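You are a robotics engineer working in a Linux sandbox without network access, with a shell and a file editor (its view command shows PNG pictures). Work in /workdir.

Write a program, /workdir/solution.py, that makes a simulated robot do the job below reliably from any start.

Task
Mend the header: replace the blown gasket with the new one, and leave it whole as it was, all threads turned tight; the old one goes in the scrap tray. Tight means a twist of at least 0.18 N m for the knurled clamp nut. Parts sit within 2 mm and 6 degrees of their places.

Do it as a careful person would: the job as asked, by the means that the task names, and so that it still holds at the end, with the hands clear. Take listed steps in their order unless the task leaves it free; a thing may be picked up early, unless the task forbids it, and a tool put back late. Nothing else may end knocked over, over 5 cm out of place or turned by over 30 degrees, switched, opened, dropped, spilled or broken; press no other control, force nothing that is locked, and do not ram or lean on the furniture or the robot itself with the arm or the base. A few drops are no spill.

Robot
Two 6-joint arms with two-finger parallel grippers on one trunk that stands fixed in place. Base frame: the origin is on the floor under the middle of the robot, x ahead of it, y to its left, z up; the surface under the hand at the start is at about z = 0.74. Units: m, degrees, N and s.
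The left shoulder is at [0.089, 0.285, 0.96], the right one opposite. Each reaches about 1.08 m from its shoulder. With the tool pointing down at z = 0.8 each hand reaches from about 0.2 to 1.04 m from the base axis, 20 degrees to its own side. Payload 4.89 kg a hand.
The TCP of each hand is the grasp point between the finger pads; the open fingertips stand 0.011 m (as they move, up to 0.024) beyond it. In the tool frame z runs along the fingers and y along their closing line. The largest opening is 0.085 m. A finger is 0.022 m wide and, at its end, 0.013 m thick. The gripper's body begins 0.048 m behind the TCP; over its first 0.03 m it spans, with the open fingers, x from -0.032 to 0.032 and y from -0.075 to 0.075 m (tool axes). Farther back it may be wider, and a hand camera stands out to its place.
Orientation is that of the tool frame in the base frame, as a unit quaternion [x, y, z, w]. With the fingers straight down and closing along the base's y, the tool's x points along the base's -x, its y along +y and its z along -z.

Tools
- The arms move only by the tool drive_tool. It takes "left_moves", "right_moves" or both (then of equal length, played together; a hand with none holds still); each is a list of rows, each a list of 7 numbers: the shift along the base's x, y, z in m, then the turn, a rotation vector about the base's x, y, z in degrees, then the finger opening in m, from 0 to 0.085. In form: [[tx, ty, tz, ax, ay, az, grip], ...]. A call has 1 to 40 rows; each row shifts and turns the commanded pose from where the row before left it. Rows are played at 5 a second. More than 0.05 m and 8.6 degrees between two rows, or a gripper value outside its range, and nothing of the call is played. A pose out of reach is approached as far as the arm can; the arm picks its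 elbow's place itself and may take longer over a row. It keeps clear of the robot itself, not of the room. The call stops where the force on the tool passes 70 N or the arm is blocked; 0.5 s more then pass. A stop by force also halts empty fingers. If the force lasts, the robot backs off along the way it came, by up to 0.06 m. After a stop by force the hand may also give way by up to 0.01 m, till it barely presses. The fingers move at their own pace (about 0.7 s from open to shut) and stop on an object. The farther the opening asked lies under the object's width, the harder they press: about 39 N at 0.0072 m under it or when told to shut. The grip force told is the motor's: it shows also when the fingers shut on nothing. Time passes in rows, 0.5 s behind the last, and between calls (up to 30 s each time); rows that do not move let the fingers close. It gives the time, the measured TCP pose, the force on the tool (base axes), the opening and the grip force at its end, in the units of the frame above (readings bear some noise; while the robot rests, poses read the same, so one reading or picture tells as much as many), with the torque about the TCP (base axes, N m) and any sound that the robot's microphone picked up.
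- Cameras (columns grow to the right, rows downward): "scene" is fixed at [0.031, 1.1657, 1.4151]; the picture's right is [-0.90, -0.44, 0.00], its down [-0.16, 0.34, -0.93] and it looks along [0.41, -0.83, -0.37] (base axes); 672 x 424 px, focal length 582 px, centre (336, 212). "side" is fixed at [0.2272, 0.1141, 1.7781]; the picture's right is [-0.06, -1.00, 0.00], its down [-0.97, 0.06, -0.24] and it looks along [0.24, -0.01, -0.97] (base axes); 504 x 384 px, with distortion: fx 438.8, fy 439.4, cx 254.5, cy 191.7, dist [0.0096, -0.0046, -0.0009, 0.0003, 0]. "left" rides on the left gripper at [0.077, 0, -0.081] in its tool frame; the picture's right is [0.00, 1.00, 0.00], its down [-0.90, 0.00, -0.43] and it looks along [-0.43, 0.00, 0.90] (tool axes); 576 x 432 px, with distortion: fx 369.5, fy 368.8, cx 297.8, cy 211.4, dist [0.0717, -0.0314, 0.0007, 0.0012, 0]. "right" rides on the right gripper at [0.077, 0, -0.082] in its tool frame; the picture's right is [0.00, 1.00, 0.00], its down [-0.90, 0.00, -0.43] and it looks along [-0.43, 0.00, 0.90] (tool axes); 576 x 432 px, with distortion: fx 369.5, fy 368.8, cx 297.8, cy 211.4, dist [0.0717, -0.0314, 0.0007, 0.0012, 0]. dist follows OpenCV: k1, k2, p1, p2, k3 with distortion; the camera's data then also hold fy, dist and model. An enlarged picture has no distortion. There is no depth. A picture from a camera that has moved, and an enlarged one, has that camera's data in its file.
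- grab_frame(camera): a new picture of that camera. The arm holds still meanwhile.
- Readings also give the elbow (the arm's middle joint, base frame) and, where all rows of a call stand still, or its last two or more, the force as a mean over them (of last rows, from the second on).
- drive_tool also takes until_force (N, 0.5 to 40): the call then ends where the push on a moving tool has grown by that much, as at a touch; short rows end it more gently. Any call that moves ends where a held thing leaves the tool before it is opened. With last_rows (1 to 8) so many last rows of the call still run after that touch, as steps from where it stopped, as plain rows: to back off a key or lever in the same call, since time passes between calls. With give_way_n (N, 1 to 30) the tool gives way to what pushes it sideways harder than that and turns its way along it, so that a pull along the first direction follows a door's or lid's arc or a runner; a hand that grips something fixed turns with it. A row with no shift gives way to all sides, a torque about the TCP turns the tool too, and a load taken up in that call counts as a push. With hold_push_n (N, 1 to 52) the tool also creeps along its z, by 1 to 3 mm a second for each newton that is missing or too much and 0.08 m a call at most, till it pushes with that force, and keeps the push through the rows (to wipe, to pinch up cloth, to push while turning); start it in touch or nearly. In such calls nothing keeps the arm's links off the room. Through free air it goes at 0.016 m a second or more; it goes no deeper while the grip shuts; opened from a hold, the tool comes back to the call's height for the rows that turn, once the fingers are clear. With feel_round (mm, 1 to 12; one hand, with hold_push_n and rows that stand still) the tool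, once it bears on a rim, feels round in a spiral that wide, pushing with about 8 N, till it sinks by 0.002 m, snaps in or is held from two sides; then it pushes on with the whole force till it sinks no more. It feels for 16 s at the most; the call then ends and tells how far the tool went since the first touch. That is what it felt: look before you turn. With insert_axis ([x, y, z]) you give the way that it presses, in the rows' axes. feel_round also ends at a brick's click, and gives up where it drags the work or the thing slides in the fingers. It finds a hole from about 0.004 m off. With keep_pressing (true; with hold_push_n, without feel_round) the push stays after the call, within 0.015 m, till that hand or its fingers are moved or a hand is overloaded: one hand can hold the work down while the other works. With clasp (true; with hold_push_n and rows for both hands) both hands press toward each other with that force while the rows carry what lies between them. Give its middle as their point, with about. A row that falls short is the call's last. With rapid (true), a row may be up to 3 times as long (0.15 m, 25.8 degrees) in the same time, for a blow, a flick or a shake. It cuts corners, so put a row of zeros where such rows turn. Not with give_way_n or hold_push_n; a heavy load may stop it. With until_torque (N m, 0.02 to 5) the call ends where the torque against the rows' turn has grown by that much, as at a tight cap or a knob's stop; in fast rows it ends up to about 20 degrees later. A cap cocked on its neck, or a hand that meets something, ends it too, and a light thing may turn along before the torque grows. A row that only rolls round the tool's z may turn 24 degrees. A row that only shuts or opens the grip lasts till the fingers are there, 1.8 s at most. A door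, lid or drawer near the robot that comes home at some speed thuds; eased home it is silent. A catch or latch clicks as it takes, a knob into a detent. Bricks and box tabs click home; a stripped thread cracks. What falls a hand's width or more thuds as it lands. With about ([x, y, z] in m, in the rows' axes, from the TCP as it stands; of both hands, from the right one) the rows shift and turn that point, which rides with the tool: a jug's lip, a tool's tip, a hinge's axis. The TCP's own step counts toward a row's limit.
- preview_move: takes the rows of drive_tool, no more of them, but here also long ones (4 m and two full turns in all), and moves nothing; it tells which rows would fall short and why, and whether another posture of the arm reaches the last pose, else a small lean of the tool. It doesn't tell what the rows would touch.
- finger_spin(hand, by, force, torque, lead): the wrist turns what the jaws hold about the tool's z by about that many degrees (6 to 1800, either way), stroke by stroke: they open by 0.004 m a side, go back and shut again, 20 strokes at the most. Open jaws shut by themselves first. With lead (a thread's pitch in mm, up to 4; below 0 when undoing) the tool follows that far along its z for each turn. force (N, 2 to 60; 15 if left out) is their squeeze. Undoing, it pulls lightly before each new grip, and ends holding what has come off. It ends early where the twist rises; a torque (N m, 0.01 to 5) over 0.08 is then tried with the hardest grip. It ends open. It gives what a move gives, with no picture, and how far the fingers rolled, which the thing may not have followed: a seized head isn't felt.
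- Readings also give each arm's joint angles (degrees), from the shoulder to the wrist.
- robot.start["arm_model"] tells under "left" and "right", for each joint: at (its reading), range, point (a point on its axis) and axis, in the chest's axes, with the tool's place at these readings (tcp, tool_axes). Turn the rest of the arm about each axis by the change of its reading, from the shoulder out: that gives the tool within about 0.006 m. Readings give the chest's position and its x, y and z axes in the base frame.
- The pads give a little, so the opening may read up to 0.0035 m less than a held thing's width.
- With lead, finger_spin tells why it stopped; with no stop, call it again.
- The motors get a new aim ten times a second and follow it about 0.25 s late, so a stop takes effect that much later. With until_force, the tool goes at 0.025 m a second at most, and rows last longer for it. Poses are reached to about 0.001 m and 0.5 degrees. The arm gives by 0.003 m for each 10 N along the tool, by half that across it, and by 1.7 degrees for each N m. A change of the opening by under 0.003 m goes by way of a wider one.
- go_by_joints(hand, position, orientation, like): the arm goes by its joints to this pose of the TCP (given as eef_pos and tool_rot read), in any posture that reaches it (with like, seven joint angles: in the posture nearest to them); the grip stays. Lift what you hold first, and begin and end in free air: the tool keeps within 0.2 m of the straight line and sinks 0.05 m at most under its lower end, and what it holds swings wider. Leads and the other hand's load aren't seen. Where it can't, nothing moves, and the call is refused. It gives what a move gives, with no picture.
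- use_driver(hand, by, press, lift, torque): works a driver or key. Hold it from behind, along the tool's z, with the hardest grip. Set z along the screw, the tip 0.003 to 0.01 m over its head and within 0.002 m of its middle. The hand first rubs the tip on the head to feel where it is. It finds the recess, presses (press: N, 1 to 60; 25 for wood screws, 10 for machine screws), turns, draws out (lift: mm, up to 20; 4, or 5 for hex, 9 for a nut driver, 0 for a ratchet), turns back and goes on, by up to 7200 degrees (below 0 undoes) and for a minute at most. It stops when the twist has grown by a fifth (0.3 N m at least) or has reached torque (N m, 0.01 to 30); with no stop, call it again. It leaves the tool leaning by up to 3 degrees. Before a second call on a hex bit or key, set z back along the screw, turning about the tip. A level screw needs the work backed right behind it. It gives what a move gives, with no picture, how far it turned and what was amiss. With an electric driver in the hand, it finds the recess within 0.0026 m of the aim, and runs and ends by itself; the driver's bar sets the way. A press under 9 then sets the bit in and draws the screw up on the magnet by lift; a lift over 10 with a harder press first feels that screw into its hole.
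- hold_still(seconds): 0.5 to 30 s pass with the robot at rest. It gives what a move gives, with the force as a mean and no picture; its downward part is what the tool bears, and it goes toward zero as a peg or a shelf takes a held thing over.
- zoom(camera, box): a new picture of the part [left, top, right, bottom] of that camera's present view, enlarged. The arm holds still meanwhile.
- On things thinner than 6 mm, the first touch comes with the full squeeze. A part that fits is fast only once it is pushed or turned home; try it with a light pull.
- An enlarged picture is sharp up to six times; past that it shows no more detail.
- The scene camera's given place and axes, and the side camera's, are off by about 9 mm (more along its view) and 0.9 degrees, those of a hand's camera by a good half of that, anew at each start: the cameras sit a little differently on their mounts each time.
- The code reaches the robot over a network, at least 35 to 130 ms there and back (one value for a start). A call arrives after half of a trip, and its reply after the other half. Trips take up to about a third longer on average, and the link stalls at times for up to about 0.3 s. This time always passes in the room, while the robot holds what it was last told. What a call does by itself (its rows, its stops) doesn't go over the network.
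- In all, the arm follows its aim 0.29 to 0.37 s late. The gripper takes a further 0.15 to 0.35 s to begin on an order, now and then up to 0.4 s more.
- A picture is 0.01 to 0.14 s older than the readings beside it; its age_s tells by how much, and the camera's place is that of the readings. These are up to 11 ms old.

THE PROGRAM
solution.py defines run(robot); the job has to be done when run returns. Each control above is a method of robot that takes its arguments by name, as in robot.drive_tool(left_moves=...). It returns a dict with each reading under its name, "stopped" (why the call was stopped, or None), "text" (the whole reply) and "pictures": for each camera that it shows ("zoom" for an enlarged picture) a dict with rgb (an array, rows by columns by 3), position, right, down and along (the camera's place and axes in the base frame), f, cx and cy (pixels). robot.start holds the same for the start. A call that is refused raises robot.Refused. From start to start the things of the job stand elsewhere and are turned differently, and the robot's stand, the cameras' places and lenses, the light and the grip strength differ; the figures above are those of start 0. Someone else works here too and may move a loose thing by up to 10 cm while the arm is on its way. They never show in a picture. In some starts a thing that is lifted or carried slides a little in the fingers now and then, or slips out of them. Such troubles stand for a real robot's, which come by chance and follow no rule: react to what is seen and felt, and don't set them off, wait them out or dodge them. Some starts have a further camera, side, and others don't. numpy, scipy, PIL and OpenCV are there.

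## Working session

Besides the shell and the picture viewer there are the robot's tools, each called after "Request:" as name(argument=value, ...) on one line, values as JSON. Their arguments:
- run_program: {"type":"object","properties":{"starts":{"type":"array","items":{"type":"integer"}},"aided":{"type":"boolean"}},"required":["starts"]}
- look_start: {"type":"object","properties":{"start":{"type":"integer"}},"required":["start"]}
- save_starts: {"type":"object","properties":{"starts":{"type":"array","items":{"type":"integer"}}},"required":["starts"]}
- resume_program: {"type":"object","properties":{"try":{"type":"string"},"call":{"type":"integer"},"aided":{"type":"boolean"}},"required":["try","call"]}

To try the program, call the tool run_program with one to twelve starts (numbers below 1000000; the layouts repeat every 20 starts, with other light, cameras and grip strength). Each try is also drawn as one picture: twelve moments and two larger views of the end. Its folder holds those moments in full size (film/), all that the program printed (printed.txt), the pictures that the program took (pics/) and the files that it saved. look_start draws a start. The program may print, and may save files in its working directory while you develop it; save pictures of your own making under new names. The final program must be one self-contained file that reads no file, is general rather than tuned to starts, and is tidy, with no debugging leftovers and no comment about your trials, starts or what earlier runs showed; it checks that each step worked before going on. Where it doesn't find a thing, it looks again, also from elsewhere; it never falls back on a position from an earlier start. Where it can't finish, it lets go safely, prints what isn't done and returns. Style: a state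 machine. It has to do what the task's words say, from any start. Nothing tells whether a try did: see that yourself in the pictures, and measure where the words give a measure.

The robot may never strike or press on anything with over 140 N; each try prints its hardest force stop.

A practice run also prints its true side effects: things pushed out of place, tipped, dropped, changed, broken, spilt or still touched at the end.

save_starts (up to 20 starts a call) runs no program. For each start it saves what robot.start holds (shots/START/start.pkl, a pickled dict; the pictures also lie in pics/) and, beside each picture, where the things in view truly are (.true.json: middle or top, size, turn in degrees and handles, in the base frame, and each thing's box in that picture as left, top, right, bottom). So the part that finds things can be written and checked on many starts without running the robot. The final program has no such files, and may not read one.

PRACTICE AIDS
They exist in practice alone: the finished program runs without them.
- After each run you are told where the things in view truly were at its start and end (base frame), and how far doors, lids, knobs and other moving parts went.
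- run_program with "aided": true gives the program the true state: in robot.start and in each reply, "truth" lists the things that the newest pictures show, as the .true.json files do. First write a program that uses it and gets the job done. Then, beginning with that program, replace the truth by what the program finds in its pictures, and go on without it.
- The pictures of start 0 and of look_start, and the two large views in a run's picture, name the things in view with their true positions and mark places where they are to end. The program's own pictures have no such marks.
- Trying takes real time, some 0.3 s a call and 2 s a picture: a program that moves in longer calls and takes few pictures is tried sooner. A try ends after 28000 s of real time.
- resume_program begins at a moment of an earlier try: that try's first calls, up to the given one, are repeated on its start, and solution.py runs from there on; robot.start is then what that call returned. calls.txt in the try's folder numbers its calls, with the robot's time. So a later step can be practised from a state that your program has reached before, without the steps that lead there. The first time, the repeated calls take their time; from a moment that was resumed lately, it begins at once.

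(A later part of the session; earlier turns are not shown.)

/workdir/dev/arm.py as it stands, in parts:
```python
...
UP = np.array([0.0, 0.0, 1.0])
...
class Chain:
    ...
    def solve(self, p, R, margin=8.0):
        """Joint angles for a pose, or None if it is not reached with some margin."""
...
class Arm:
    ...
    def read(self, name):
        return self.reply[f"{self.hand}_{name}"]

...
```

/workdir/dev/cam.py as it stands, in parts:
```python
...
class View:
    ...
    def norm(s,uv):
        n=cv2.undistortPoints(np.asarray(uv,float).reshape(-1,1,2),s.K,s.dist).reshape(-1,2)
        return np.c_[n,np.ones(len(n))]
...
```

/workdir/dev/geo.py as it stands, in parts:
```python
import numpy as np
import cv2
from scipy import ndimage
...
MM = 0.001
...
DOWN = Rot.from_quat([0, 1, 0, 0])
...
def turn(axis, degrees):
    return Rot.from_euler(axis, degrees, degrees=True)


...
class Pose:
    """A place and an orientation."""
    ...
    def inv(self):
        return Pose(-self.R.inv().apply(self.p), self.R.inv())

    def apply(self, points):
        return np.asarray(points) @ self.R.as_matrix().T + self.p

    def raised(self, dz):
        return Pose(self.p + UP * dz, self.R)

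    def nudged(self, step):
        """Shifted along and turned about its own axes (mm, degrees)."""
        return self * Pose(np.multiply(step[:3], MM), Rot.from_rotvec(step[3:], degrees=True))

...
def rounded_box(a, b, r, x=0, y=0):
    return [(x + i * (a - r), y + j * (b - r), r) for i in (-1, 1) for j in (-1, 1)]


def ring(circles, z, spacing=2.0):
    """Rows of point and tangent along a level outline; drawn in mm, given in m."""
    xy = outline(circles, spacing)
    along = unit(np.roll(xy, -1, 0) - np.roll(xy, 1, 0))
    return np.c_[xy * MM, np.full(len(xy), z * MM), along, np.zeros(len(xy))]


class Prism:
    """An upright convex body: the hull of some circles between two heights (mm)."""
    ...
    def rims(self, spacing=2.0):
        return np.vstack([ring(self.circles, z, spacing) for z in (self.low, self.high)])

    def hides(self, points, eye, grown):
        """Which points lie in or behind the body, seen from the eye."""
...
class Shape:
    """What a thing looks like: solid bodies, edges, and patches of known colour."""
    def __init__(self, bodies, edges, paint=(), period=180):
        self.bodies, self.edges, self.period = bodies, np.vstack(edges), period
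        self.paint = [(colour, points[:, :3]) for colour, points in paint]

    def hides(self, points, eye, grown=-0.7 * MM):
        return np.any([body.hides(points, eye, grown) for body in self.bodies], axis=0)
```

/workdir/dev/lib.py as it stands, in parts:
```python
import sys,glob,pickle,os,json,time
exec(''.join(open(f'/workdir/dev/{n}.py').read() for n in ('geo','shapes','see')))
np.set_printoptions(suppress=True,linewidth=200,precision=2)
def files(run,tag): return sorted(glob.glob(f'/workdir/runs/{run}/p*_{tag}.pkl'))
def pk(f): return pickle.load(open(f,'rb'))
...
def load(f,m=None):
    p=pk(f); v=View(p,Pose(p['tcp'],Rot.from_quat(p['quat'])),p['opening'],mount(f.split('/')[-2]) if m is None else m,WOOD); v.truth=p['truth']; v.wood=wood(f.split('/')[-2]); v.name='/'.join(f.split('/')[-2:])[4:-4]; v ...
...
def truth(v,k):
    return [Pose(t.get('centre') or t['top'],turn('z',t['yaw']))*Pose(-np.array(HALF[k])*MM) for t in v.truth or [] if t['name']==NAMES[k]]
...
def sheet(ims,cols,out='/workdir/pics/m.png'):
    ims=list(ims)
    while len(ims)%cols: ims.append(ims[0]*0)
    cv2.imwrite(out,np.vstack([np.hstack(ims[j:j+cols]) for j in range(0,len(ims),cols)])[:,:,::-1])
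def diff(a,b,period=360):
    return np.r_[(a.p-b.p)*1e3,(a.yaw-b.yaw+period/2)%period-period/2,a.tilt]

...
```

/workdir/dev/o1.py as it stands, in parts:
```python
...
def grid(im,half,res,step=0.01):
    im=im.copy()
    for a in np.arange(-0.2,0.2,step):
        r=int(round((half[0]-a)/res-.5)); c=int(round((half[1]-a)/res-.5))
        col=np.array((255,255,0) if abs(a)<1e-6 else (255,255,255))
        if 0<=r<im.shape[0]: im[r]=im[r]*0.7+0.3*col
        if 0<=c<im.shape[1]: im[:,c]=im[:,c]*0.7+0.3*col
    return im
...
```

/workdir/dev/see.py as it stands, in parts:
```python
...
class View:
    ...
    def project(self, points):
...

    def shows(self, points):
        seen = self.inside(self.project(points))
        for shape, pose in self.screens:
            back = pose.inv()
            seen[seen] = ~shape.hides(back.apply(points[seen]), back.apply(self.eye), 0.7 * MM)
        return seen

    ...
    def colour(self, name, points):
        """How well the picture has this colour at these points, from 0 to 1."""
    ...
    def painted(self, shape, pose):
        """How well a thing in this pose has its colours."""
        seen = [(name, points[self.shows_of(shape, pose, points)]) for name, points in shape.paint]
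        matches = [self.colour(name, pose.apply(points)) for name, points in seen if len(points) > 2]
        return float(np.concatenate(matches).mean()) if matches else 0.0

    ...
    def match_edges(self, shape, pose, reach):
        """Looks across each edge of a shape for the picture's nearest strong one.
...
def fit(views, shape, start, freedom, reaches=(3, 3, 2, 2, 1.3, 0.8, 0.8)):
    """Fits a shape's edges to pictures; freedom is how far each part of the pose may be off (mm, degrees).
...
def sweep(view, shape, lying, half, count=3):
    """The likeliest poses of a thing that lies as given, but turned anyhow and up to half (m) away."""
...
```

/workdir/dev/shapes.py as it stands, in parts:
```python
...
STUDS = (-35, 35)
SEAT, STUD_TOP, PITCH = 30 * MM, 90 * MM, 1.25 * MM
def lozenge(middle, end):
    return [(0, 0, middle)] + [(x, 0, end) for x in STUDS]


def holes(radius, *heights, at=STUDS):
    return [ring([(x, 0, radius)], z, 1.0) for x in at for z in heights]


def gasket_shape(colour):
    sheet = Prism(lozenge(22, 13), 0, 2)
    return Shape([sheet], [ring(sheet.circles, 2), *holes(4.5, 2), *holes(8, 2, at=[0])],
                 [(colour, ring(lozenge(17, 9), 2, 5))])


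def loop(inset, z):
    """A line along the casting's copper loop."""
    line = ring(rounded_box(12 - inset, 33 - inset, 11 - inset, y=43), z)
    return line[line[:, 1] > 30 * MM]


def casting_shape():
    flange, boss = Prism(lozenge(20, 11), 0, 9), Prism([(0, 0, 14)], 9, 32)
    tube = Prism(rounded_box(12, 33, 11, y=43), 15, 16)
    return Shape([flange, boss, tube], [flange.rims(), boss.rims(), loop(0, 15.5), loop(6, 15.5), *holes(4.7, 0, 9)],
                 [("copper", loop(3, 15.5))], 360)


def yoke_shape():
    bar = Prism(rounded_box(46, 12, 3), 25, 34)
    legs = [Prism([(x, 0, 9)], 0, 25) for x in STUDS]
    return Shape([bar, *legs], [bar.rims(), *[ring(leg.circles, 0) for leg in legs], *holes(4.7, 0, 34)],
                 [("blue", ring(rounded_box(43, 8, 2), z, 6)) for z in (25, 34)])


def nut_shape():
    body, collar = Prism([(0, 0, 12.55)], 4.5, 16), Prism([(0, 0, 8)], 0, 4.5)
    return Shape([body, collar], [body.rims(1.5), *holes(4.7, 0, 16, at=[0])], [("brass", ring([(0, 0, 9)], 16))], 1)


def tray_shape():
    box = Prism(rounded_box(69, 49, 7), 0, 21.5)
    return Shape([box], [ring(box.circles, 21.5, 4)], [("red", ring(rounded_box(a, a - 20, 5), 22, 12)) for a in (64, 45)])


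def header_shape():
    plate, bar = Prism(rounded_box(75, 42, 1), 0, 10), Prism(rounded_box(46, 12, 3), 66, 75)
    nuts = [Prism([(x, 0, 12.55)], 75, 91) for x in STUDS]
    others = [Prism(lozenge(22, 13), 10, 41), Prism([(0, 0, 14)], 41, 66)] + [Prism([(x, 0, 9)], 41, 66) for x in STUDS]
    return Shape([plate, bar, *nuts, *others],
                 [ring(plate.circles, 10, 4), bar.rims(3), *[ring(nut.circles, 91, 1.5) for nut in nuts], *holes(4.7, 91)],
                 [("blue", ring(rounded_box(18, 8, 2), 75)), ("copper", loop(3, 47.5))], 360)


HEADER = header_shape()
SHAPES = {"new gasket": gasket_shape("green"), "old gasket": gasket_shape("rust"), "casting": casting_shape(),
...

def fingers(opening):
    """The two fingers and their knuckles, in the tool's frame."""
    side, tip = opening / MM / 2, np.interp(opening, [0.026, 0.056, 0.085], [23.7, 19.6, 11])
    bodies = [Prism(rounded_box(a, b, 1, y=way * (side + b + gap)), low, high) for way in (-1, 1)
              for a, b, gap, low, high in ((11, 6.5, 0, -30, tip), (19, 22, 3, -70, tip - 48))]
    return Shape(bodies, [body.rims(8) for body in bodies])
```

```bash
cd /workdir/dev; cat > t1.py <<'E'
from lib import *
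import collections
R=collections.defaultdict(list)
for i in map(int,sys.argv[2:]):
    run=f'013_start{i}'
    for f in files(run,'s[13]')+files(run,'*_put')+files(run,'*_look'):
        v=load(f); a=v.axes[:,2]; c=v.eye+a*(0.74-v.eye[2])/a[2]
        for k,z in (('nut',0),('casting',0),('yoke',0),('new gasket',0.018),('tray',0),('old gasket',0.004)):
            sh=SHAPES[k]; T=truth(v,k); t=time.time()
            C=sweep(v,sh,Pose(c+UP*z),0.75*(v.eye[2]-0.74)); t=time.time()-t; F=[]
            for p in C:
                P,q=fit([v],sh,p,[5,5,3,0,0,5 if k!='nut' else 0]); pts=sh.edges[:,:3]; own=~sh.hides(pts,P.inv().apply(v.eye))
                F.append((P,q,v.painted(sh,P),v.shows(P.apply(pts[own])).mean()))
            for t_ in T:
                if abs(t_.p[2]-0.74-z)>0.004: continue
                pts=sh.edges[:,:3]; own=~sh.hides(pts,t_.inv().apply(v.eye)); vis=v.shows(t_.apply(pts[own])).mean()
                if vis<0.7: continue
                m=[x for x in F if np.linalg.norm(x[0].p-t_.p)<0.008]
                R[k].append(('T',v.name,*((m[0][1],m[0][2],diff(m[0][0],t_,sh.period)[:4]) if m else (0,0,np.zeros(4))),vis,t))
            for P,q,cc,vis in F:
                if all(np.linalg.norm((P.p-t_.p)[:2])>0.03 for t_ in T): R[k].append(('F',v.name,q,cc,P.p,vis,t))
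pickle.dump(dict(R),open(sys.argv[1],'wb'))
E
cat > t1r.py <<'E'
from lib import *
A=[pk(f) for f in ('/tmp/a.pkl','/tmp/b.pkl')]
for k in A[0]:
    r=A[0][k]+A[1][k]; T=[x for x in r if x[0]=='T']; F=[x for x in r if x[0]=='F' and x[5]>0.5]
    d=np.array([x[4] for x in T if x[2]>0])
    print(k,len(T),'time %.2f'%np.mean([x[6] for x in r]),'q',np.percentile([x[2] for x in T],[0,5,50]),'c',np.percentile([x[3] for x in T],[0,5,50]),'mean',d.mean(0),'sd',d.std(0),'max',abs(d).max(0))
    print('   worst true',[(x[1],round(x[2],2),round(x[3],2),round(x[5],1)) for x in sorted(T,key=lambda x:x[2]*x[3])[:4]])
    print('   best false',[(x[1],round(x[2],2),round(x[3],2),round(x[5],1),x[4][:2].round(2).tolist()) for x in sorted(F,key=lambda x:-x[2]*x[3])[:4]])
E
export OMP_NUM_THREADS=1 OPENBLAS_NUM_THREADS=1; (python3 t1.py /tmp/a.pkl 1 3 4 7 10 & python3 t1.py /tmp/b.pkl 2 6 9 11 12; wait); python3 t1r.py | sed 's/np.float64//g'
```

```text
nut 58 time 0.07 q [0.   0.72 0.84] c [0.   0.62 1.  ] mean [ 0.02  0.49 -0.81  0.  ] sd [0.57 0.62 0.34 0.  ] max [1.54 1.9  1.49 0.  ]
   worst true [('start9/p22_yoke_put', 0, 0, (1.0)), ('start11/p23_casting_look', 0.92, 0.62, (1.0)), ('start11/p18_yoke_look', 0.94, 0.61, (0.9)), ('start11/p28_old_look', 0.96, 0.6, (0.8))]
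   best false [('start12/p34_new_look', 0.6, 1.0, (1.0), [1.03, -0.11]), ('start12/p04_s3', 0.8, 0.69, (1.0), [1.16, 0.13]), ('start2/p04_s3', 0.57, 0.94, (0.9), [0.81, 0.22]), ('start7/p04_s3', 0.56, 0.89, (1.0), [0.69, -0.16])]
casting 23 time 0.96 q [0.   0.03 0.7 ] c [0.   0.09 0.99] mean [-0.16  0.7  -1.32  0.71] sd [0.78 0.68 1.21 1.24] max [2.4  1.72 2.89 4.28]
   worst true [('start10/p31_tray_look', 0, 0, (0.8)), ('start9/p31_tray_look', 0, 0, (0.8)), ('start9/p33_old_put', 0.32, 0.98, (0.9)), ('start10/p33_old_put', 0.42, 0.93, (0.9))]
   best false [('start2/p18_yoke_look', 0.3, 0.92, (1.0), [0.62, 0.14]), ('start2/p23_casting_look', 0.28, 0.9, (1.0), [0.62, 0.14]), ('start12/p04_s3', 0.29, 0.87, (1.0), [1.0, 0.14]), ('start4/p04_s3', 0.28, 0.88, (0.9), [0.75, 0.09])]
yoke 16 time 0.29 q [0.64 0.64 0.75] c [0.97 0.99 1.  ] mean [ 0.15  0.12 -0.47 -0.02] sd [0.39 0.66 0.76 0.13] max [0.71 1.52 1.85 0.34]
   worst true [('start6/p22_yoke_put', 0.64, 1.0, (1.0)), ('start9/p22_yoke_put', 0.64, 1.0, (1.0)), ('start12/p22_yoke_put', 0.67, 1.0, (1.0)), ('start10/p22_yoke_put', 0.69, 1.0, (1.0))]
   best false [('start4/p18_yoke_look', 0.4, 0.88, (1.0), [0.63, 0.11]), ('start6/p04_s3', 0.45, 0.62, (1.0), [0.79, 0.14]), ('start10/p04_s3', 0.45, 0.6, (1.0), [0.74, 0.14]), ('start11/p04_s3', 0.43, 0.63, (1.0), [0.64, 0.05])]
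new gasket 34 time 0.31 q [0.9  0.9  0.97] c [1. 1. 1.] mean [-0.18  0.    0.65 -0.06] sd [0.49 0.56 0.57 0.28] max [1.47 1.75 1.58 0.57]
   worst true [('start9/p22_yoke_put', 0.9, 1.0, (1.0)), ('start4/p22_yoke_put', 0.9, 1.0, (0.9)), ('start7/p14_nut0_put', 0.9, 1.0, (1.0)), ('start11/p31_tray_look', 0.92, 1.0, (0.7))]
   best false [('start7/p14_nut0_put', 0.29, 0.59, (0.7), [0.51, -0.19]), ('start11/p17_nut1_put', 0.3, 0.45, (0.8), [0.42, -0.07]), ('start3/p28_old_look', 0.36, 0.38, (0.7), [0.47, 0.04]), ('start3/p18_yoke_look', 0.31, 0.41, (0.8), [0.47, 0.04])]
tray 35 time 0.49 q [0.   0.74 0.91] c [0.   0.57 0.85] mean [ 1.21  1.42 -1.37  0.01] sd [0.71 0.81 1.01 0.23] max [2.64 3.37 3.45 0.42]
   worst true [('start4/p02_s1', 0, 0, (1.0)), ('start7/p31_tray_look', 0.74, 0.53, (0.9)), ('start11/p31_tray_look', 0.72, 0.58, (0.9)), ('start9/p31_tray_look', 0.75, 0.6, (0.9))]
   best false [('start1/p17_nut1_put', 0.58, 0.9, (0.6), [0.32, 0.01]), ('start3/p02_s1', 0.42, 0.65, (1.0), [0.36, 0.17]), ('start3/p14_nut0_put', 0.42, 0.62, (0.9), [0.39, 0.13]), ('start9/p34_new_look', 0.38, 0.62, (0.5), [0.29, -0.04])]
old gasket 16 time 0.26 q [0.   0.15 0.48] c [0.   0.19 0.64] mean [ 0.86 -2.04  1.7   0.13] sd [2.15 1.8  1.83 1.73] max [4.47 4.98 3.94 3.74]
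   worst true [('start2/p27_casting_put', 0, 0, (1.0)), ('start4/p27_casting_put', 0.24, 0.26, (1.0)), ('start6/p28_old_look', 0.2, 0.33, (1.0)), ('start4/p28_old_look', 0.25, 0.27, (1.0))]
   best false [('start12/p31_tray_look', 0.25, 0.78, (1.0), [0.8, 0.18]), ('start3/p31_tray_look', 0.23, 0.83, (0.9), [0.4, 0.27]), ('start9/p31_tray_look', 0.23, 0.8, (1.0), [0.27, 0.17]), ('start11/p31_tray_look', 0.21, 0.87, (1.0), [0.39, -0.23])]
```

```bash
cd /workdir/dev; cat >> see.py <<'E'


def track(view, shape, expected, freedom, good=0.6):
    """Fits a shape near where it is expected; if that is poor, from starts all round as well."""
    best = fit([view], shape, expected, freedom)
    if best[1] < good:
        ways = np.diag(freedom)[np.greater(freedom, 2)]
        for step in [size * way for size in (0.7, -0.7, 1.5, -1.5) for way in ways]:
            best = max(best, fit([view], shape, expected.nudged(step), freedom), key=lambda found: found[1])
    return fit([view], shape, best[0], freedom, (1.3, 0.8, 0.8))
E
cat > t2.py <<'E'
from lib import *
rng=np.random.default_rng(0)
for k,tag,fr in (('nut','nut?',[6,1,6,1,5,0]),('yoke','yoke',[6,1,6,1,6,1]),('casting','casting',[6,1,6,2,6,6]),('new gasket','new',[6,1,6,1,6,6]),('old gasket','old',[6,1,6,1,6,6])):
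    sh=SHAPES[k]; D=[];Q=[];bad=[];E=[]
    for i in range(1,13):
        for f in sum([files(f'013_start{i}',tag+x) for x in ('_held','_low','_over')],[]):
            v=load(f); T=truth(v,k)
            if not T or v.opening>0.05 or (k=='old gasket' and v.opening<0.04): continue
            T=min(T,key=lambda t:np.linalg.norm(t.p-v.hand.p))
            if k=='nut': T=Pose(T.p,turn('z',v.hand.yaw))
            P,q=track(v,sh,T,fr); D.append(np.r_[v.hand.R.inv().apply(P.p-T.p)*1e3,diff(P,T,sh.period)[3:]]); Q.append(q)
            if k!='nut' or len(Q)%3==0:
                st=rng.uniform(-1,1,6)*np.array(fr)*1.5*(np.array(fr)>2); P2,q2=track(v,sh,T.nudged(st),fr); e=np.linalg.norm(P2.p-P.p)*1e3; E.append(e)
                if e>0.7: bad.append((v.name,st.round().tolist(),round(e,1),round(q,2),round(q2,2)))
    D=np.array(D); print(k,len(D),'q',np.percentile(Q,[0,10,50]),'mean',D.mean(0),'sd',D.std(0),'max',abs(D).max(0),'\n  bad',len(bad),len(E),bad[:6])
E
OMP_NUM_THREADS=1 python3 t2.py | sed 's/np.float64//g'
```

```text
nut 56 q [0.68 0.72 0.77] mean [-0.59 -0.06  0.57  0.    0.27] sd [0.46 0.33 0.78 0.   0.17] max [1.84 0.76 2.26 0.   0.65] 
  bad 3 18 [('start3/p12_nut0_held', [6.0, -0.0, 4.0, -0.0, 5.0, 0.0], (1.1), 0.83, 0.82), ('start7/p13_nut0_low', [-7.0, 0.0, 5.0, -0.0, 6.0, -0.0], (0.9), 0.74, 0.68), ('start11/p16_nut1_low', [8.0, 0.0, -9.0, 0.0, 7.0, 0.0], (7.3), 0.76, 0.27)]
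yoke 28 q [0.79 0.8  0.92] mean [-0.63 -0.1   0.92  0.03  0.29] sd [0.37 0.39 0.61 0.12 0.07] max [1.33 0.9  2.   0.25 0.46] 
  bad 4 28 [('start6/p21_yoke_low', [7.0, 0.0, 3.0, 0.0, 8.0, 0.0], (3.3), 0.93, 0.58), ('start10/p47_yoke_over', [-7.0, 0.0, -5.0, 0.0, -0.0, 0.0], (2.3), 0.92, 0.64), ('start12/p20_yoke_held', [9.0, 0.0, -0.0, -0.0, 7.0, -0.0], (2.9), 0.93, 0.5), ('start12/p21_yoke_low', [-2.0, -0.0, 1.0, -0.0, -2.0, -0.0], (1.9), 0.95, 0.66)]
casting 28 q [0.66 0.71 0.76] mean [-0.63 -0.2   0.89  0.23  0.86] sd [0.38 0.36 0.66 0.12 0.27] max [1.31 0.9  2.52 0.42 1.45] 
  bad 10 28 [('start1/p25_casting_held', [6.0, -0.0, 9.0, 0.0, 0.0, 5.0], (5.2), 0.79, 0.63), ('start1/p26_casting_low', [7.0, -0.0, 7.0, 0.0, -4.0, 5.0], (7.5), 0.74, 0.58), ('start3/p25_casting_held', [7.0, 0.0, -8.0, 0.0, 1.0, 6.0], (1.9), 0.77, 0.59), ('start4/p25_casting_held', [5.0, -0.0, 2.0, -0.0, 4.0, -4.0], (2.8), 0.76, 0.57), ('start5/p26_casting_low', [8.0, -0.0, 0.0, -0.0, -6.0, 7.0], (4.1), 0.76, 0.41), ('start8/p25_casting_held', [6.0, 0.0, -0.0, -0.0, -8.0, -9.0], (9.3), 0.82, 0.46)]
new gasket 12 q [0.82 0.83 0.86] mean [-0.01 -0.1   0.19 -0.08  0.23] sd [0.54 0.42 0.84 0.39 0.12] max [0.88 0.75 1.57 0.55 0.44] 
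  bad 2 12 [('start7/p37_new_over', [-5.0, 0.0, 5.0, 0.0, -6.0, -7.0], (6.5), 0.87, 0.49), ('start9/p37_new_over', [-8.0, 0.0, 6.0, -0.0, -4.0, -4.0], (3.2), 0.86, 0.47)]
old gasket 12 q [0.76 0.78 0.82] mean [-0.12 -0.08  0.09  0.05  0.56] sd [0.41 0.45 0.94 0.26 0.47] max [0.86 0.79 1.98 0.5  1.42] 
  bad 1 12 [('start11/p30_old_held', [-7.0, -0.0, 1.0, -0.0, 6.0, -9.0], (1.6), 0.79, 0.49)]
```

```bash
cd /workdir/dev; cat > t3.py <<'E'
from lib import *
def groups(k,e):
    x,y,z=(e[:,:3]*1e3).T; r=np.hypot(abs(x)-35,y); r0=np.hypot(x,y)
    if k=='nut': return np.where(r0<6,'hole',np.where(z>10,'top','low'))
    if k=='yoke': return np.where(r<5,np.where(z>10,'hole','hole0'),np.where(z<1,'leg',np.where(z>30,np.where(abs(y)>11.5,'topside','topend'),np.where(abs(y)>11.5,'lowside','lowend'))))
    if k=='casting': return np.where(r<5,np.where(z>5,'hole','hole0'),np.where(y>25,np.where((abs(x)<7)&(y<71.5),'loopin','loopout'),np.where(r0<14.5,np.where(z>20,'bosstop','bosslow'),np.where(z>5,'ftop','flow'))))
    return np.where(r<5,'hole',np.where(r0<9,'mid','out'))
for k,tag in (('nut','nut?'),('yoke','yoke'),('casting','casting'),('new gasket','new')):
    sh=SHAPES[k]; names=sorted(set(groups(k,sh.edges))); B=[]
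    for i in range(1,13):
        for f in sum([files(f'013_start{i}',tag+x) for x in ('_held','_low','_at','_put','_look')],[]):
            v=load(f); T=truth(v,k)
            if not T: continue
            T=min(T,key=lambda t:np.linalg.norm(t.p-v.hand.p)); held='held' in f or 'low' in f
            if not held:
                z0=0.758 if k=='new gasket' else 0.74
                if abs(T.p[2]-z0)>0.0012: continue
                T.p[2]=z0
            P,q=fit([v],sh,T,[3,3,0.5 if held else 0,0.3,0.3,3])
            pts,n,found,st=v.match_edges(sh,P,0.001); idx=[np.argmin(np.linalg.norm(sh.edges[:,:3]-p,axis=1)) for p in pts]; e=sh.edges[idx]
            size=np.linalg.norm(P.p-v.eye)/v.lens[0,0]*1e3; res=lambda Q,p:((found-v.project(Q.apply(p)))*n).sum(1)*size
            m=res(P,pts); J=np.array([m-res(P.nudged(0.01*w),pts) for w in np.eye(6)]).T/0.01
            out=np.c_[e[:,4],-e[:,3],0*m]; jr=(m-res(P,pts+1e-5*out))/0.01; jz=J[:,2]; g=groups(k,e)
            G=np.hstack([np.c_[jr*(g==nm),jz*(g==nm)] for nm in names]); B.append((m,J,G,st,held,(P.p-T.p)[2]*1e3))
    nS=2*len(names); x=np.zeros(nS); ys=[np.zeros(6) for b in B]
    for it in range(15):
        A=np.eye(nS)*3; b=np.zeros(nS)
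        for j,(m,J,G,st,held,dz) in enumerate(B):
            w=st/(1+((m-G@x-J@ys[j])/0.25)**2); pr=np.diag([0,0,30 if held else 1e4,100,100,0.01]); Hh=np.linalg.inv((J.T*w)@J+pr); g0=-pr[:,2]*dz
            A+=(G.T*w)@G-(G.T*w)@J@Hh@(J.T*w)@G; b+=(G.T*w)@m-(G.T*w)@J@Hh@((J.T*w)@m+g0); ys[j]=Hh@((J.T*w)@(m-G@x)+g0)
        x=np.linalg.solve(A,b)
    print(k,len(B),{str(nm):x[2*i:2*i+2].round(2).tolist() for i,nm in enumerate(names)})
E
OMP_NUM_THREADS=1 python3 t3.py
```

```text
nut 84 {'hole': [-0.28, -0.05], 'low': [-0.06, 0.77], 'top': [-0.17, 0.34]}
yoke 42 {'hole': [-0.09, -0.27], 'hole0': [0.0, 0.0], 'leg': [-0.11, 0.19], 'lowend': [-0.33, -0.12], 'lowside': [0.56, 0.3], 'topend': [-0.07, -0.32], 'topside': [-0.01, -0.83]}
casting 36 {'bosslow': [-0.09, -0.05], 'bosstop': [0.05, -0.41], 'flow': [-0.23, 0.23], 'ftop': [-0.27, -0.29], 'hole': [0.04, -0.47], 'hole0': [0.0, 0.0], 'loopin': [0.17, 0.36], 'loopout': [-0.08, 0.72]}
new gasket 18 {'hole': [-0.16, -0.1], 'mid': [-0.28, -0.14], 'out': [0.03, -0.1]}
```

```bash
cd /workdir/dev; python3 - <<'E'
s=open('shapes.py').read()
s=s.replace("[ring(sheet.circles, 2), *holes(4.5, 2), *holes(8, 2, at=[0])]","[ring(sheet.circles, 2), *holes(4.4, 2), *holes(7.7, 2, at=[0])]")
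s=s.replace("Prism(lozenge(20, 11), 0, 9), Prism([(0, 0, 14)], 9, 32)","Prism(lozenge(19.75, 10.75), 0.2, 8.7), Prism([(0, 0, 14)], 8.7, 31.6)")
s=s.replace("loop(0, 15.5), loop(6, 15.5), *holes(4.7, 0, 9)]","loop(0, 16), loop(6, 16), *holes(4.7, 0.2, 8.6)]").replace("loop(3, 15.5)","loop(3, 16)").replace("loop(3, 47.5)","loop(3, 48)").replace("y=43), 15, 16)","y=43), 15.5, 16.5)")
s=s.replace("rounded_box(46, 12, 3), 25, 34)","rounded_box(45.9, 12, 3), 25, 33.6)").replace("*holes(4.7, 0, 34)","*holes(4.6, 0, 33.6)").replace("for z in (25, 34)","for z in (25, 33.6)")
s=s.replace("Prism([(0, 0, 12.55)], 4.5, 16), Prism([(0, 0, 8)], 0, 4.5)","Prism([(0, 0, 12.4)], 5.2, 16.2), Prism([(0, 0, 8)], 0, 5.2)").replace("*holes(4.7, 0, 16, at=[0])","*holes(4.4, 0, 16, at=[0])")
s=s.replace("(x, 0, 12.55)], 75, 91","(x, 0, 12.4)], 75, 91").replace("*holes(4.7, 91)","*holes(4.5, 91)")
open('shapes.py','w').write(s)
s=open('see.py').read()
s=s[:s.index('def track(')]+'''def track(view, shape, expected, freedom):
    """Fits a shape near where it is expected, starting afresh from all round while that fits better."""
    ways = np.diag(freedom)[np.greater(freedom, 2)]
    pose, support = fit([view], shape, expected, freedom)
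    for _ in range(4):
        tries = [fit([view], shape, pose.nudged(size * way), freedom, (3, 2, 1.3, 0.8))
                 for size in (0.6, -0.6, 1.4, -1.4) for way in ways if support < 0.8]
        better = [found for found in tries if found[1] > support + 0.02]
        if not better:
            break
        pose, support = max(better, key=lambda found: found[1])
    return fit([view], shape, pose, freedom, (1.3, 0.8, 0.8))
'''
open('see.py','w').write(s)
E
time OMP_NUM_THREADS=1 python3 t2.py | sed 's/np.float64//g'
```

```text
nut 56 q [0.7  0.75 0.79] mean [ 0.67 -0.05 -0.53  0.    0.47] sd [0.47 0.34 0.81 0.   0.34] max [1.72 0.75 2.9  0.   1.76] 
  bad 2 18 [('start3/p12_nut0_held', [6.0, -0.0, 4.0, -0.0, 5.0, 0.0], (0.8), 0.82, 0.82), ('start6/p12_nut0_held', [-0.0, 0.0, 8.0, -0.0, 1.0, -0.0], (0.8), 0.78, 0.81)]
yoke 28 q [0.8  0.83 0.92] mean [-0.46 -0.1   0.31  0.03  0.26] sd [0.37 0.4  0.61 0.12 0.07] max [1.17 0.9  1.38 0.25 0.43] 
  bad 0 28 []
casting 28 q [0.68 0.7  0.75] mean [ 0.   -0.16 -0.18  0.09  0.3 ] sd [0.38 0.35 0.69 0.13 0.17] max [0.76 0.88 1.55 0.29 0.71] 
  bad 0 28 []
new gasket 12 q [0.87 0.88 0.9 ] mean [ 0.03 -0.09  0.37 -0.07  0.51] sd [0.54 0.42 0.82 0.39 0.16] max [0.86 0.74 1.65 0.55 0.74] 
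  bad 0 12 []
old gasket 12 q [0.79 0.8  0.85] mean [-0.09 -0.08  0.33  0.04  0.91] sd [0.42 0.44 0.96 0.27 0.46] max [0.85 0.77 2.34 0.51 1.77] 
  bad 0 12 []
real	1m23.436s
user	1m23.091s
sys	0m0.289s
```

```bash
cd /workdir; cut -c1-420 runs/013_start10/printed.txt | head -20; python3 - <<'E'
import json,glob,re,collections
c=collections.Counter()
for f in glob.glob('/workdir/runs/01[2-9]*/log.json'):
    for l in json.load(open(f)):
        if l['stopped']: c[(l['call'],re.sub(r'[-\d.]+','#',l['stopped'])[:330])]+=1
for k,n in c.most_common(12): print(n,k)
E
du -sh runs; df -h /workdir | tail -1
```

```text
SLIDE 279.9 old [  0.2  -0.4  14.5 179.9   0. ] -> [   0.5   -0.4   14.1 -179.9    0. ] z 0.879 0.044 37.0
MOVED 287.5 old [0.376, 0.003, 0.752] -86.0 -> [0.376, 0.003, 0.745] -86.0 0 hand [0.376 0.004 0.766]
torque 6 t 464.4 [0.5265 0.1404 0.8392] e [0. 0. 0.] F [0.2, -0.1, -0.2] T [0.03, 0.03, -0.15] 0.0255 30.7 stopped in row 11 (left hand): the torque grew by the amount asked; the commanded pose is now the measured one
: 18.0 strokes: 2 stopped: the twist at the wrist rose to the torque asked for 1.0 (array([0.527, 0.14 , 0.823]), -11.0)
nut1 seat dz 5.9 (array([0.527, 0.209, 0.836]), 23.0) 0 t 504.3
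MOVED 507.2 nut1 [0.527, 0.209, 0.836] 23.0 -> [0.527, 0.21, 0.83] 21.0 0 hand [0.528 0.21  0.856]
torque 6 t 567.6 [0.5275 0.2098 0.8443] e [0. 0. 0.] F [2.2, 0.2, -0.4] T [0.05, 0.01, 0.03] 0.025 31.9 stopped in row 10 (left hand): the torque grew by the amount asked; the commanded pose is now the measured one
: 8.0 strokes: 2 stopped: the twist at the wrist rose to the torque asked for 17.0 (array([0.527, 0.21 , 0.823]), -5.0)
DONE 588.2
94 ('drive_tool', "stopped in row # (left hand): the force on the tool changed by as much as was asked; the commanded pose now lies on the row's line, as far along as the tool got")
4 ('drive_tool', 'stopped in row # (left hand): the torque grew by the amount asked; the commanded pose is now the measured one')
4 ('finger_spin', 'the twist at the wrist rose to the torque asked for')
832M	runs
/dev/vda        252G  2.3G   79G   3% /
```

```bash
cd /workdir/dev; cat > motion.py <<'E'


# ---------------------------------------------------------------- the arm

class Trouble(Exception):
    """The job cannot be carried on."""


class Slipped(Exception):
    """What the hand held has left it."""


def hand_rotation(yaw, lean=0.0):
    """Fingers down, turned about the vertical and leant about their closing line."""
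    return turn("z", yaw) * turn("y", lean) * DOWN


class Chain:
    """Kinematics of one arm, to know beforehand what it reaches."""

    def __init__(self, start, hand):
        model = start["arm_model"][hand]
        axes, origin = np.array(start["chest axes"], float), np.array(start["chest position"])
        self.used = [i for i, (low, high) in enumerate(model["range"]) if high > low]
        self.at = np.radians(model["at"])[self.used]
        self.range = np.array(model["range"])[self.used]
        self.point = origin + np.array(model["point"])[self.used] @ axes
        self.axis = np.array(model["axis"])[self.used] @ axes
        self.tcp = origin + np.array(model["tcp"]) @ axes
        self.frame = (np.array(model["tool_axes"]) @ axes).T

    def forward(self, q):
        R, t, points, axes = np.eye(3), np.zeros(3), [], []
        turns = Rot.from_rotvec(self.axis * (q - self.at)[:, None]).as_matrix()
        for point, axis, joint in zip(self.point, self.axis, turns):
            points.append(R @ point + t)
            axes.append(R @ axis)
            t, R = t + R @ (point - joint @ point), R @ joint
        p = R @ self.tcp + t
        return p, R @ self.frame, np.vstack([np.cross(axes, p - np.array(points)).T, np.transpose(axes)])

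    def solve(self, pose, margin=8.0):
        """Joint angles for a pose, or None if it is not reached with some margin."""
        q = self.at.copy()
        for _ in range(30):
            at, frame, J = self.forward(q)
            miss = np.r_[pose.p - at, Rot.from_matrix(pose.R.as_matrix() @ frame.T).as_rotvec()]
            if np.abs(miss).max() < 1e-3:
                q = np.degrees(q)
                q[-1] = (q[-1] + 180) % 360 - 180
                inside = (q > self.range[:, 0] + margin) & (q < self.range[:, 1] - margin)
                return q if inside.all() else None
            step = np.linalg.solve(J.T @ J + 1e-4 * np.eye(len(q)), J.T @ miss)
            q += step * min(1, 0.3 / max(np.abs(step[:-1]).max(), 1e-9))
        return None

    def heading(self, q):
        """The hand's turn about the vertical, not wrapped round."""
        return q[0] * self.axis[0, 2] + q[-1] * self.axis[-1, 2]


class Arm:
    """One arm: keeps track of the commanded pose (aim) and moves to absolute ones."""

    def __init__(self, robot, hand):
        self.robot, self.hand = robot, hand
        self.chain = Chain(robot.start, hand)
        self.reply = robot.start
        self.grip = min(0.085, self.read("opening"))
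        self.aim = self.pose
        self.loaded = False

    def read(self, name):
        return self.reply[f"{self.hand}_{name}"]

    @property
    def pose(self):
        return Pose(self.read("eef_pos"), Rot.from_quat(self.read("tool_rot")))

    @property
    def joints(self):
        return np.array(self.read("joint angles"))[self.chain.used]

    @property
    def holding(self):
        return self.read("grasp_force") > 8 and self.read("opening") > self.grip + 0.003

    def reaches(self, pose):
        return self.chain.solve(pose) is not None

    def drive(self, rows, **options):
        """Plays rows; returns why they were stopped, or None."""
        rows = np.array(rows, float)
        self.grip = rows[-1, 6]
        for first in range(0, len(rows), 40):
            part, start = rows[first:first + 40], self.aim
            self.reply = self.robot.drive_tool(**{f"{self.hand}_moves": part.tolist()}, **options)
            stopped, way, R = self.reply["stopped"], part[:, :3].sum(0), start.R
            for row in part:
                R = Rot.from_rotvec(row[3:6], degrees=True) * R
            self.aim = Pose(start.p + way, R)
            if not stopped and ("short by" in self.reply["text"] or np.linalg.norm(self.aim.p - self.pose.p) > 0.012):
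                stopped = "fell short"
            if stopped and "row's line" in stopped and way.any() and np.abs(part[:, 3:6]).sum() < 0.5:
                self.aim = Pose(start.p + way * np.dot(self.pose.p - start.p, way) / np.dot(way, way), start.R)
            elif stopped:
                self.aim = self.pose
            if self.loaded and not self.holding:
                raise Slipped
            if stopped:
                return stopped
        return None

    def still(self, grip=None):
        return [[0, 0, 0, 0, 0, 0, self.grip if grip is None else grip]]

    def move(self, goal, step=0.04, rest=0, **options):
        """A straight move; the wrist turns the way that stays within its range."""
        way, yaw, tilt = goal.p - self.aim.p, 0.0, (self.aim.R.inv() * goal.R).as_rotvec()
        if np.linalg.norm(tilt) > 0.1:
            q = self.chain.solve(goal, 0)
            if q is None:
                return "out of reach"
            yaw = self.chain.heading(q) - self.chain.heading(self.joints)
            tilt = (self.aim.R.inv() * turn("z", -yaw) * goal.R).as_rotvec()
        n = int(np.ceil(max(1, np.linalg.norm(way) / step, (abs(yaw) + np.degrees(np.linalg.norm(tilt))) / 8)))
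        turned = [turn("z", yaw * i / n) * self.aim.R * Rot.from_rotvec(tilt * i / n) for i in range(n + 1)]
        rows = [[*way / n, *(b * a.inv()).as_rotvec(degrees=True), self.grip] for a, b in zip(turned, turned[1:])]
        return self.drive(rows + self.still() * rest, **options)

    def go(self, goal, step=0.04, rest=0):
        """A move through free air."""
        stopped = self.move(goal, step, rest)
        if stopped:
            raise Trouble(f"a move was stopped ({stopped})")

    def feel(self, z, force, step=0.002):
        """Goes up or down to a height; true if it met something on the way."""
        return bool(self.move(self.aim.raised(z - self.aim.p[2]), step, until_force=force))

    def settle(self, point):
        """Takes out what the joints' friction leaves of a move."""
        for _ in range(3):
            miss = point - self.pose.p
            if np.linalg.norm(miss) < 0.0006:
                break
            self.drive([[*0.7 * miss, 0, 0, 0, self.grip]])

    def roll(self, degrees, lead=0.0, grip=None, pace=23.5):
        """Rows that turn the hand about the vertical, following a thread of this lead."""
        n = int(np.ceil(max(1, abs(degrees) / pace)))
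        return [[0, 0, lead * degrees / 360 / n, 0, 0, degrees / n, self.grip if grip is None else grip]] * n

    def wrist_room(self, sense):
        """Degrees that the wrist can still turn about the vertical in this sense."""
        way = sense * self.chain.axis[-1, 2]
        return abs(self.chain.range[-1][int(way > 0)]) - 8 - way * self.joints[-1]

    def open(self, opening):
        self.loaded = False
        self.drive(self.still(opening))

    def shut(self, opening):
        """Shuts the fingers; true if they hold something."""
        self.drive(self.still(opening))
        return self.holding

    def tighten(self, torque):
        """Turns the nut between the fingers on; true if its twist rose to the torque."""
        self.reply = self.robot.finger_spin(hand=self.hand, by=200, lead=PITCH / MM, torque=torque)
        self.aim, self.grip = self.pose, min(0.085, self.read("opening"))
        return "torque asked" in (self.reply["stopped"] or "")
E
python3 - <<'E'
s=open('shapes.py').read()
s=s.replace('''def header_shape():
    plate, bar = Prism(rounded_box(75, 42, 1), 0, 10), Prism(rounded_box(46, 12, 3), 66, 75)
''','''def base_shape():
    """The fixed part of the header: plate, seat, studs and feed pipe."""
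    bodies = [Prism(rounded_box(75, 42, 1), 0, 10), Prism(lozenge(20, 11), 10, 29),
              *[Prism([(x, 0, 4)], 29, 90) for x in STUDS], Prism([(-30, 29, 5), (-100, 29, 5)], 0, 26)]
    return Shape(bodies, [bodies[0].rims()])


def header_shape():
    """The header when it is whole."""
    plate, bar = Prism(rounded_box(75, 42, 1), 0, 10), Prism(rounded_box(46, 12, 3), 66, 75)
''')
a=s.index('HEADER = '); 
s=s[:a]+'''def fingers(opening):
    """The two fingers and their knuckles, in the tool's frame."""
    side, tip = opening / MM / 2, fingertip(opening) / MM
    bodies = [Prism(rounded_box(a, b, 1, y=way * (side + b + gap)), low, high) for way in (-1, 1)
              for a, b, gap, low, high in ((11, 6.5, 0, -30, tip), (19, 22, 3, -70, tip - 48))]
    return Shape(bodies, [body.rims(8) for body in bodies])


def fingertip(opening):
    """How far the fingertips stand beyond the TCP."""
    return np.interp(opening, [0.026, 0.044, 0.056, 0.085], [23.7, 22, 19.6, 11]) * MM


def hand_points(opening):
    """The undersides of the fingers, knuckles, body and camera, in the tool's frame."""
    side = opening / MM / 2
    levels = ((rounded_box(11, side + 13, 2), fingertip(opening) / MM), (rounded_box(15, side + 33, 5), -22),
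              (rounded_box(32, 72, 20), -48), (rounded_box(25, 25, 5, x=75), -60))
    return np.vstack([ring(circles, z, 9)[:, :3] for circles, z in levels])


HEADER, BASE = header_shape(), base_shape()
REST = Shape([Prism(rounded_box(46, 31, 1), 0, 8), Prism(rounded_box(24, 12, 1), 8, 17)], [ring(rounded_box(45, 30, 1), 8)])
REST_TOP, TRAY_FLOOR = 18 * MM, 4 * MM

# A kind of part: its shape; how high over its underside the TCP holds it; the opening before and in the grip;
# the height of its place on the header; and how it may slide in the fingers (mm and degrees, in its own axes).
Kind = namedtuple("Kind", "shape hold wide tight seat play")
NUT = Kind(nut_shape(), 28 * MM, 0.039, 0.016, 75 * MM, (6, 1, 6, 1, 5, 0))
YOKE = Kind(yoke_shape(), 47.5 * MM, 0.04, 0.014, 41 * MM, (6, 1, 6, 1, 6, 1))
CASTING = Kind(casting_shape(), 46.5 * MM, 0.042, 0.018, 32 * MM, (6, 1, 6, 2, 6, 6))
OLD_GASKET = Kind(gasket_shape("rust"), 15 * MM, 0.056, 0.036, SEAT, (6, 1, 6, 1, 6, 6))
NEW_GASKET = Kind(gasket_shape("green"), 16 * MM, 0.056, 0.036, SEAT, (6, 1, 6, 1, 6, 6))
TRAY = Kind(tray_shape(), *[None] * 5)
'''
open('shapes.py','w').write(s)
s=open('geo.py').read()
s=s.replace("import numpy as np\n",'''"""Mends the header: nuts, yoke and casting off, the blown gasket to the scrap tray, the new one on, all back and tight.

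The left hand does the work and its camera all the looking. Things are found by fitting their outlines to pictures.
"""
from collections import namedtuple

import numpy as np
''')
s=s.replace('''        self.paint = [''','''        self.points = np.vstack([body.rims(6) for body in bodies])[:, :3]
        self.paint = [''')
open('geo.py','w').write(s)
s=open('lib.py').read()
s=s.replace("('geo','shapes','see')))","('geo','shapes','see','motion','bench')))\nSHAPES={'new gasket':NEW_GASKET.shape,'old gasket':OLD_GASKET.shape,'casting':CASTING.shape,'yoke':YOKE.shape,'nut':NUT.shape,'tray':TRAY.shape}")
open('lib.py','w').write(s)
E
cat > bench.py <<'E'


# ---------------------------------------------------------------- the bench

class Bench:
    """A map of the bare wood round the header; all else counts as rising steeply from its rim."""

    CELL, HALF = 0.005, 90

    def __init__(self, centre, views, standing):
        self.corner = centre - np.array([1, 1, 0]) * self.CELL * self.HALF
        steps = np.arange(2 * self.HALF + 1) * self.CELL
        self.grid = np.stack(np.meshgrid(steps, steps, [0], indexing="ij"), -1)[:, :, 0] + self.corner
        bare, other = np.zeros((2, len(steps), len(steps)), bool)
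        for view in views:
            seen, wood = view.shows(self.grid, standing), view.colour("wood", self.grid) > 0.2
            bare |= seen & wood
            other |= seen & ~wood
        under = ndimage.binary_dilation(self.heights(standing) > 0, iterations=2)
        patches, _ = ndimage.label(ndimage.binary_opening(bare & ~other | under, iterations=2))
        self.open = patches == patches[self.HALF, self.HALF]
        self.blocked = []

    def cells(self, points):
        return np.clip(np.round((points - self.corner) / self.CELL).astype(int), 0, 2 * self.HALF)

    def heights(self, standing):
        height = np.zeros(self.grid.shape[:2], np.float32)
        for shape, pose in standing:
            for body in shape.bodies:
                points = pose.apply(body.rims(6)[:, :3])
                hull = cv2.convexHull(self.cells(points)[:, 1::-1].astype(np.int32))
                height = np.maximum(height, cv2.fillConvexPoly(height * 0, hull, points[:, 2].max() - self.corner[2]))
        return height

    def near(self, point):
        """Whether a point lies over the open bench or just beside it."""
        return ndimage.binary_dilation(self.open, iterations=3)[tuple(self.cells(point)[:2])]

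    def room(self, standing):
        """Gives a function that tells how far a set of points keeps from everything but the bare wood."""
        rim = np.where(self.open, 0, 0.015 + 1.5 * self.CELL * ndimage.distance_transform_edt(~self.open))
        height = np.maximum(rim, self.heights(standing + self.blocked))
        field = ndimage.distance_transform_edt(height[..., None] <= np.arange(28) * self.CELL) * self.CELL
        return lambda points: field[tuple(np.moveaxis(np.minimum(self.cells(points), np.array(field.shape) - 1), -1, 0))].min(-1)

    def spots(self, kind, yaw, standing):
        """Poses at which a part and the hand that sets it down have room, the best first."""
        room, middle = self.room(standing), self.grid[self.HALF, self.HALF]
        places = self.grid[self.open]
        held = Pose(UP * kind.hold, DOWN).apply(hand_points(kind.wide))
        found = []
        for R in (turn("z", yaw + angle) for angle in (0, 90, 180, 270)):
            free = room(places[:, None] + R.apply(np.vstack([held, kind.shape.points[::2]])))
            cost = 0.03 * np.linalg.norm(places - middle, axis=1) - np.minimum(free, 0.025) + 0.001 * (R * turn("z", -yaw)).magnitude()
            found += [(cost[i], places[i], R) for i in np.flatnonzero(free > 0.006)]
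        return (Pose(place, R) for _, place, R in sorted(found, key=lambda spot: spot[0]))
E
python3 - <<'E'
s=open('see.py').read()
s=s.replace('''    def shows(self, points):
        seen = self.inside(self.project(points))
        for shape, pose in self.screens:''','''    def shows(self, points, screens=()):
        seen = self.inside(self.project(points))
        for shape, pose in [*self.screens, *screens]:''')
open('see.py','w').write(s)
E
cat > t4.py <<'E'
from lib import *
ims=[]
for i in range(1,13):
    run=f'013_start{i}'; V=[load(f) for f in files(run,'[sv]?')]; v=V[2]
    H=truth(V[4],'yoke')[0].raised(-0.041); G=truth(v,'new gasket')[0]; T=truth(v,'tray')[0]; t=time.time()
    st=[(BASE,H),(HEADER,H),(CASTING.shape,H.raised(0.032)),(NEW_GASKET.shape,G),(REST,G.raised(-0.018)),(TRAY.shape,T)]
    b=Bench(H.p,V,st); t1=time.time()-t; out=[]; st2=list(st)
    for k in (CASTING,YOKE,NUT,NUT):
        p=next(b.spots(k,H.yaw,st2)); fr=b.room(st2)(p.apply(np.vstack([Pose(UP*k.hold,DOWN).apply(hand_points(k.wide)),k.shape.points]))); out.append(((p.p-H.p)[:2].round(2).tolist(),round(p.yaw),round(fr*1e3)))
        st2+=[(k.shape,p),(Shape([Prism(rounded_box(11,34,2),0,20)],[ring([(0,0,1)],0)]),p)]
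    print(i,'%.1f %.1f'%(t1,time.time()-t),out)
    im=np.zeros((181,181,3),np.uint8); im[b.open]=(150,120,80); im[b.heights(st2)>0]=(0,200,0); im[b.heights(st)>0]=(60,60,255)
    ims.append(cv2.resize(im[::-1,::-1][50:160,40:181],None,fx=2.7,fy=2.7,interpolation=0))
sheet(ims,4)
E
OMP_NUM_THREADS=1 python3 t4.py
```

```text
1 1.5 4.4 [([-0.14, 0.04], -90, 25), ([-0.04, -0.22], -90, 22), ([0.0, -0.11], 90, 25), ([-0.06, 0.12], 90, 25)]
2 1.4 4.5 [([-0.14, 0.0], -90, 27), ([-0.09, 0.09], -90, 25), ([0.08, -0.1], 0, 25), ([0.01, -0.11], 90, 25)]
3 1.8 5.0 [([0.0, -0.16], -90, 25), ([-0.17, -0.08], -90, 25), ([-0.09, -0.19], -90, 25), ([-0.18, -0.16], -90, 25)]
4 1.5 5.1 [([-0.14, 0.03], -90, 25), ([0.05, -0.13], 0, 23), ([-0.07, 0.1], 0, 25), ([-0.08, -0.23], -90, 25)]
5 1.5 4.1 [([-0.14, 0.06], -90, 25), ([0.04, -0.22], -90, 25), ([-0.07, -0.01], 0, 25), ([-0.06, 0.11], 90, 25)]
6 1.3 4.0 [([-0.14, 0.02], -90, 25), ([-0.1, 0.1], 0, 25), ([0.05, -0.13], 0, 25), ([-0.2, -0.03], 180, 25)]
7 1.3 3.8 [([-0.14, 0.0], -90, 27), ([-0.09, 0.09], -90, 25), ([-0.1, -0.08], -90, 25), ([0.08, -0.1], 0, 25)]
8 1.4 4.2 [([-0.14, 0.0], -90, 27), ([-0.09, 0.09], -90, 25), ([-0.17, 0.1], 180, 25), ([-0.04, -0.26], -90, 25)]
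9 1.7 4.9 [([-0.14, 0.06], -90, 25), ([0.05, -0.15], -90, 25), ([-0.03, -0.11], 90, 25), ([-0.06, 0.11], 90, 25)]
10 1.3 4.0 [([-0.14, 0.0], -90, 27), ([-0.09, 0.09], -90, 25), ([0.08, -0.1], 0, 25), ([0.05, -0.24], -90, 25)]
11 1.3 4.4 [([-0.14, 0.0], -90, 27), ([-0.09, 0.09], -90, 25), ([-0.06, -0.11], -90, 25), ([-0.15, -0.08], -90, 25)]
12 1.7 5.8 [([-0.14, 0.03], -90, 25), ([-0.05, -0.23], -90, 25), ([-0.06, 0.11], 90, 25), ([-0.2, 0.1], 180, 25)]
```

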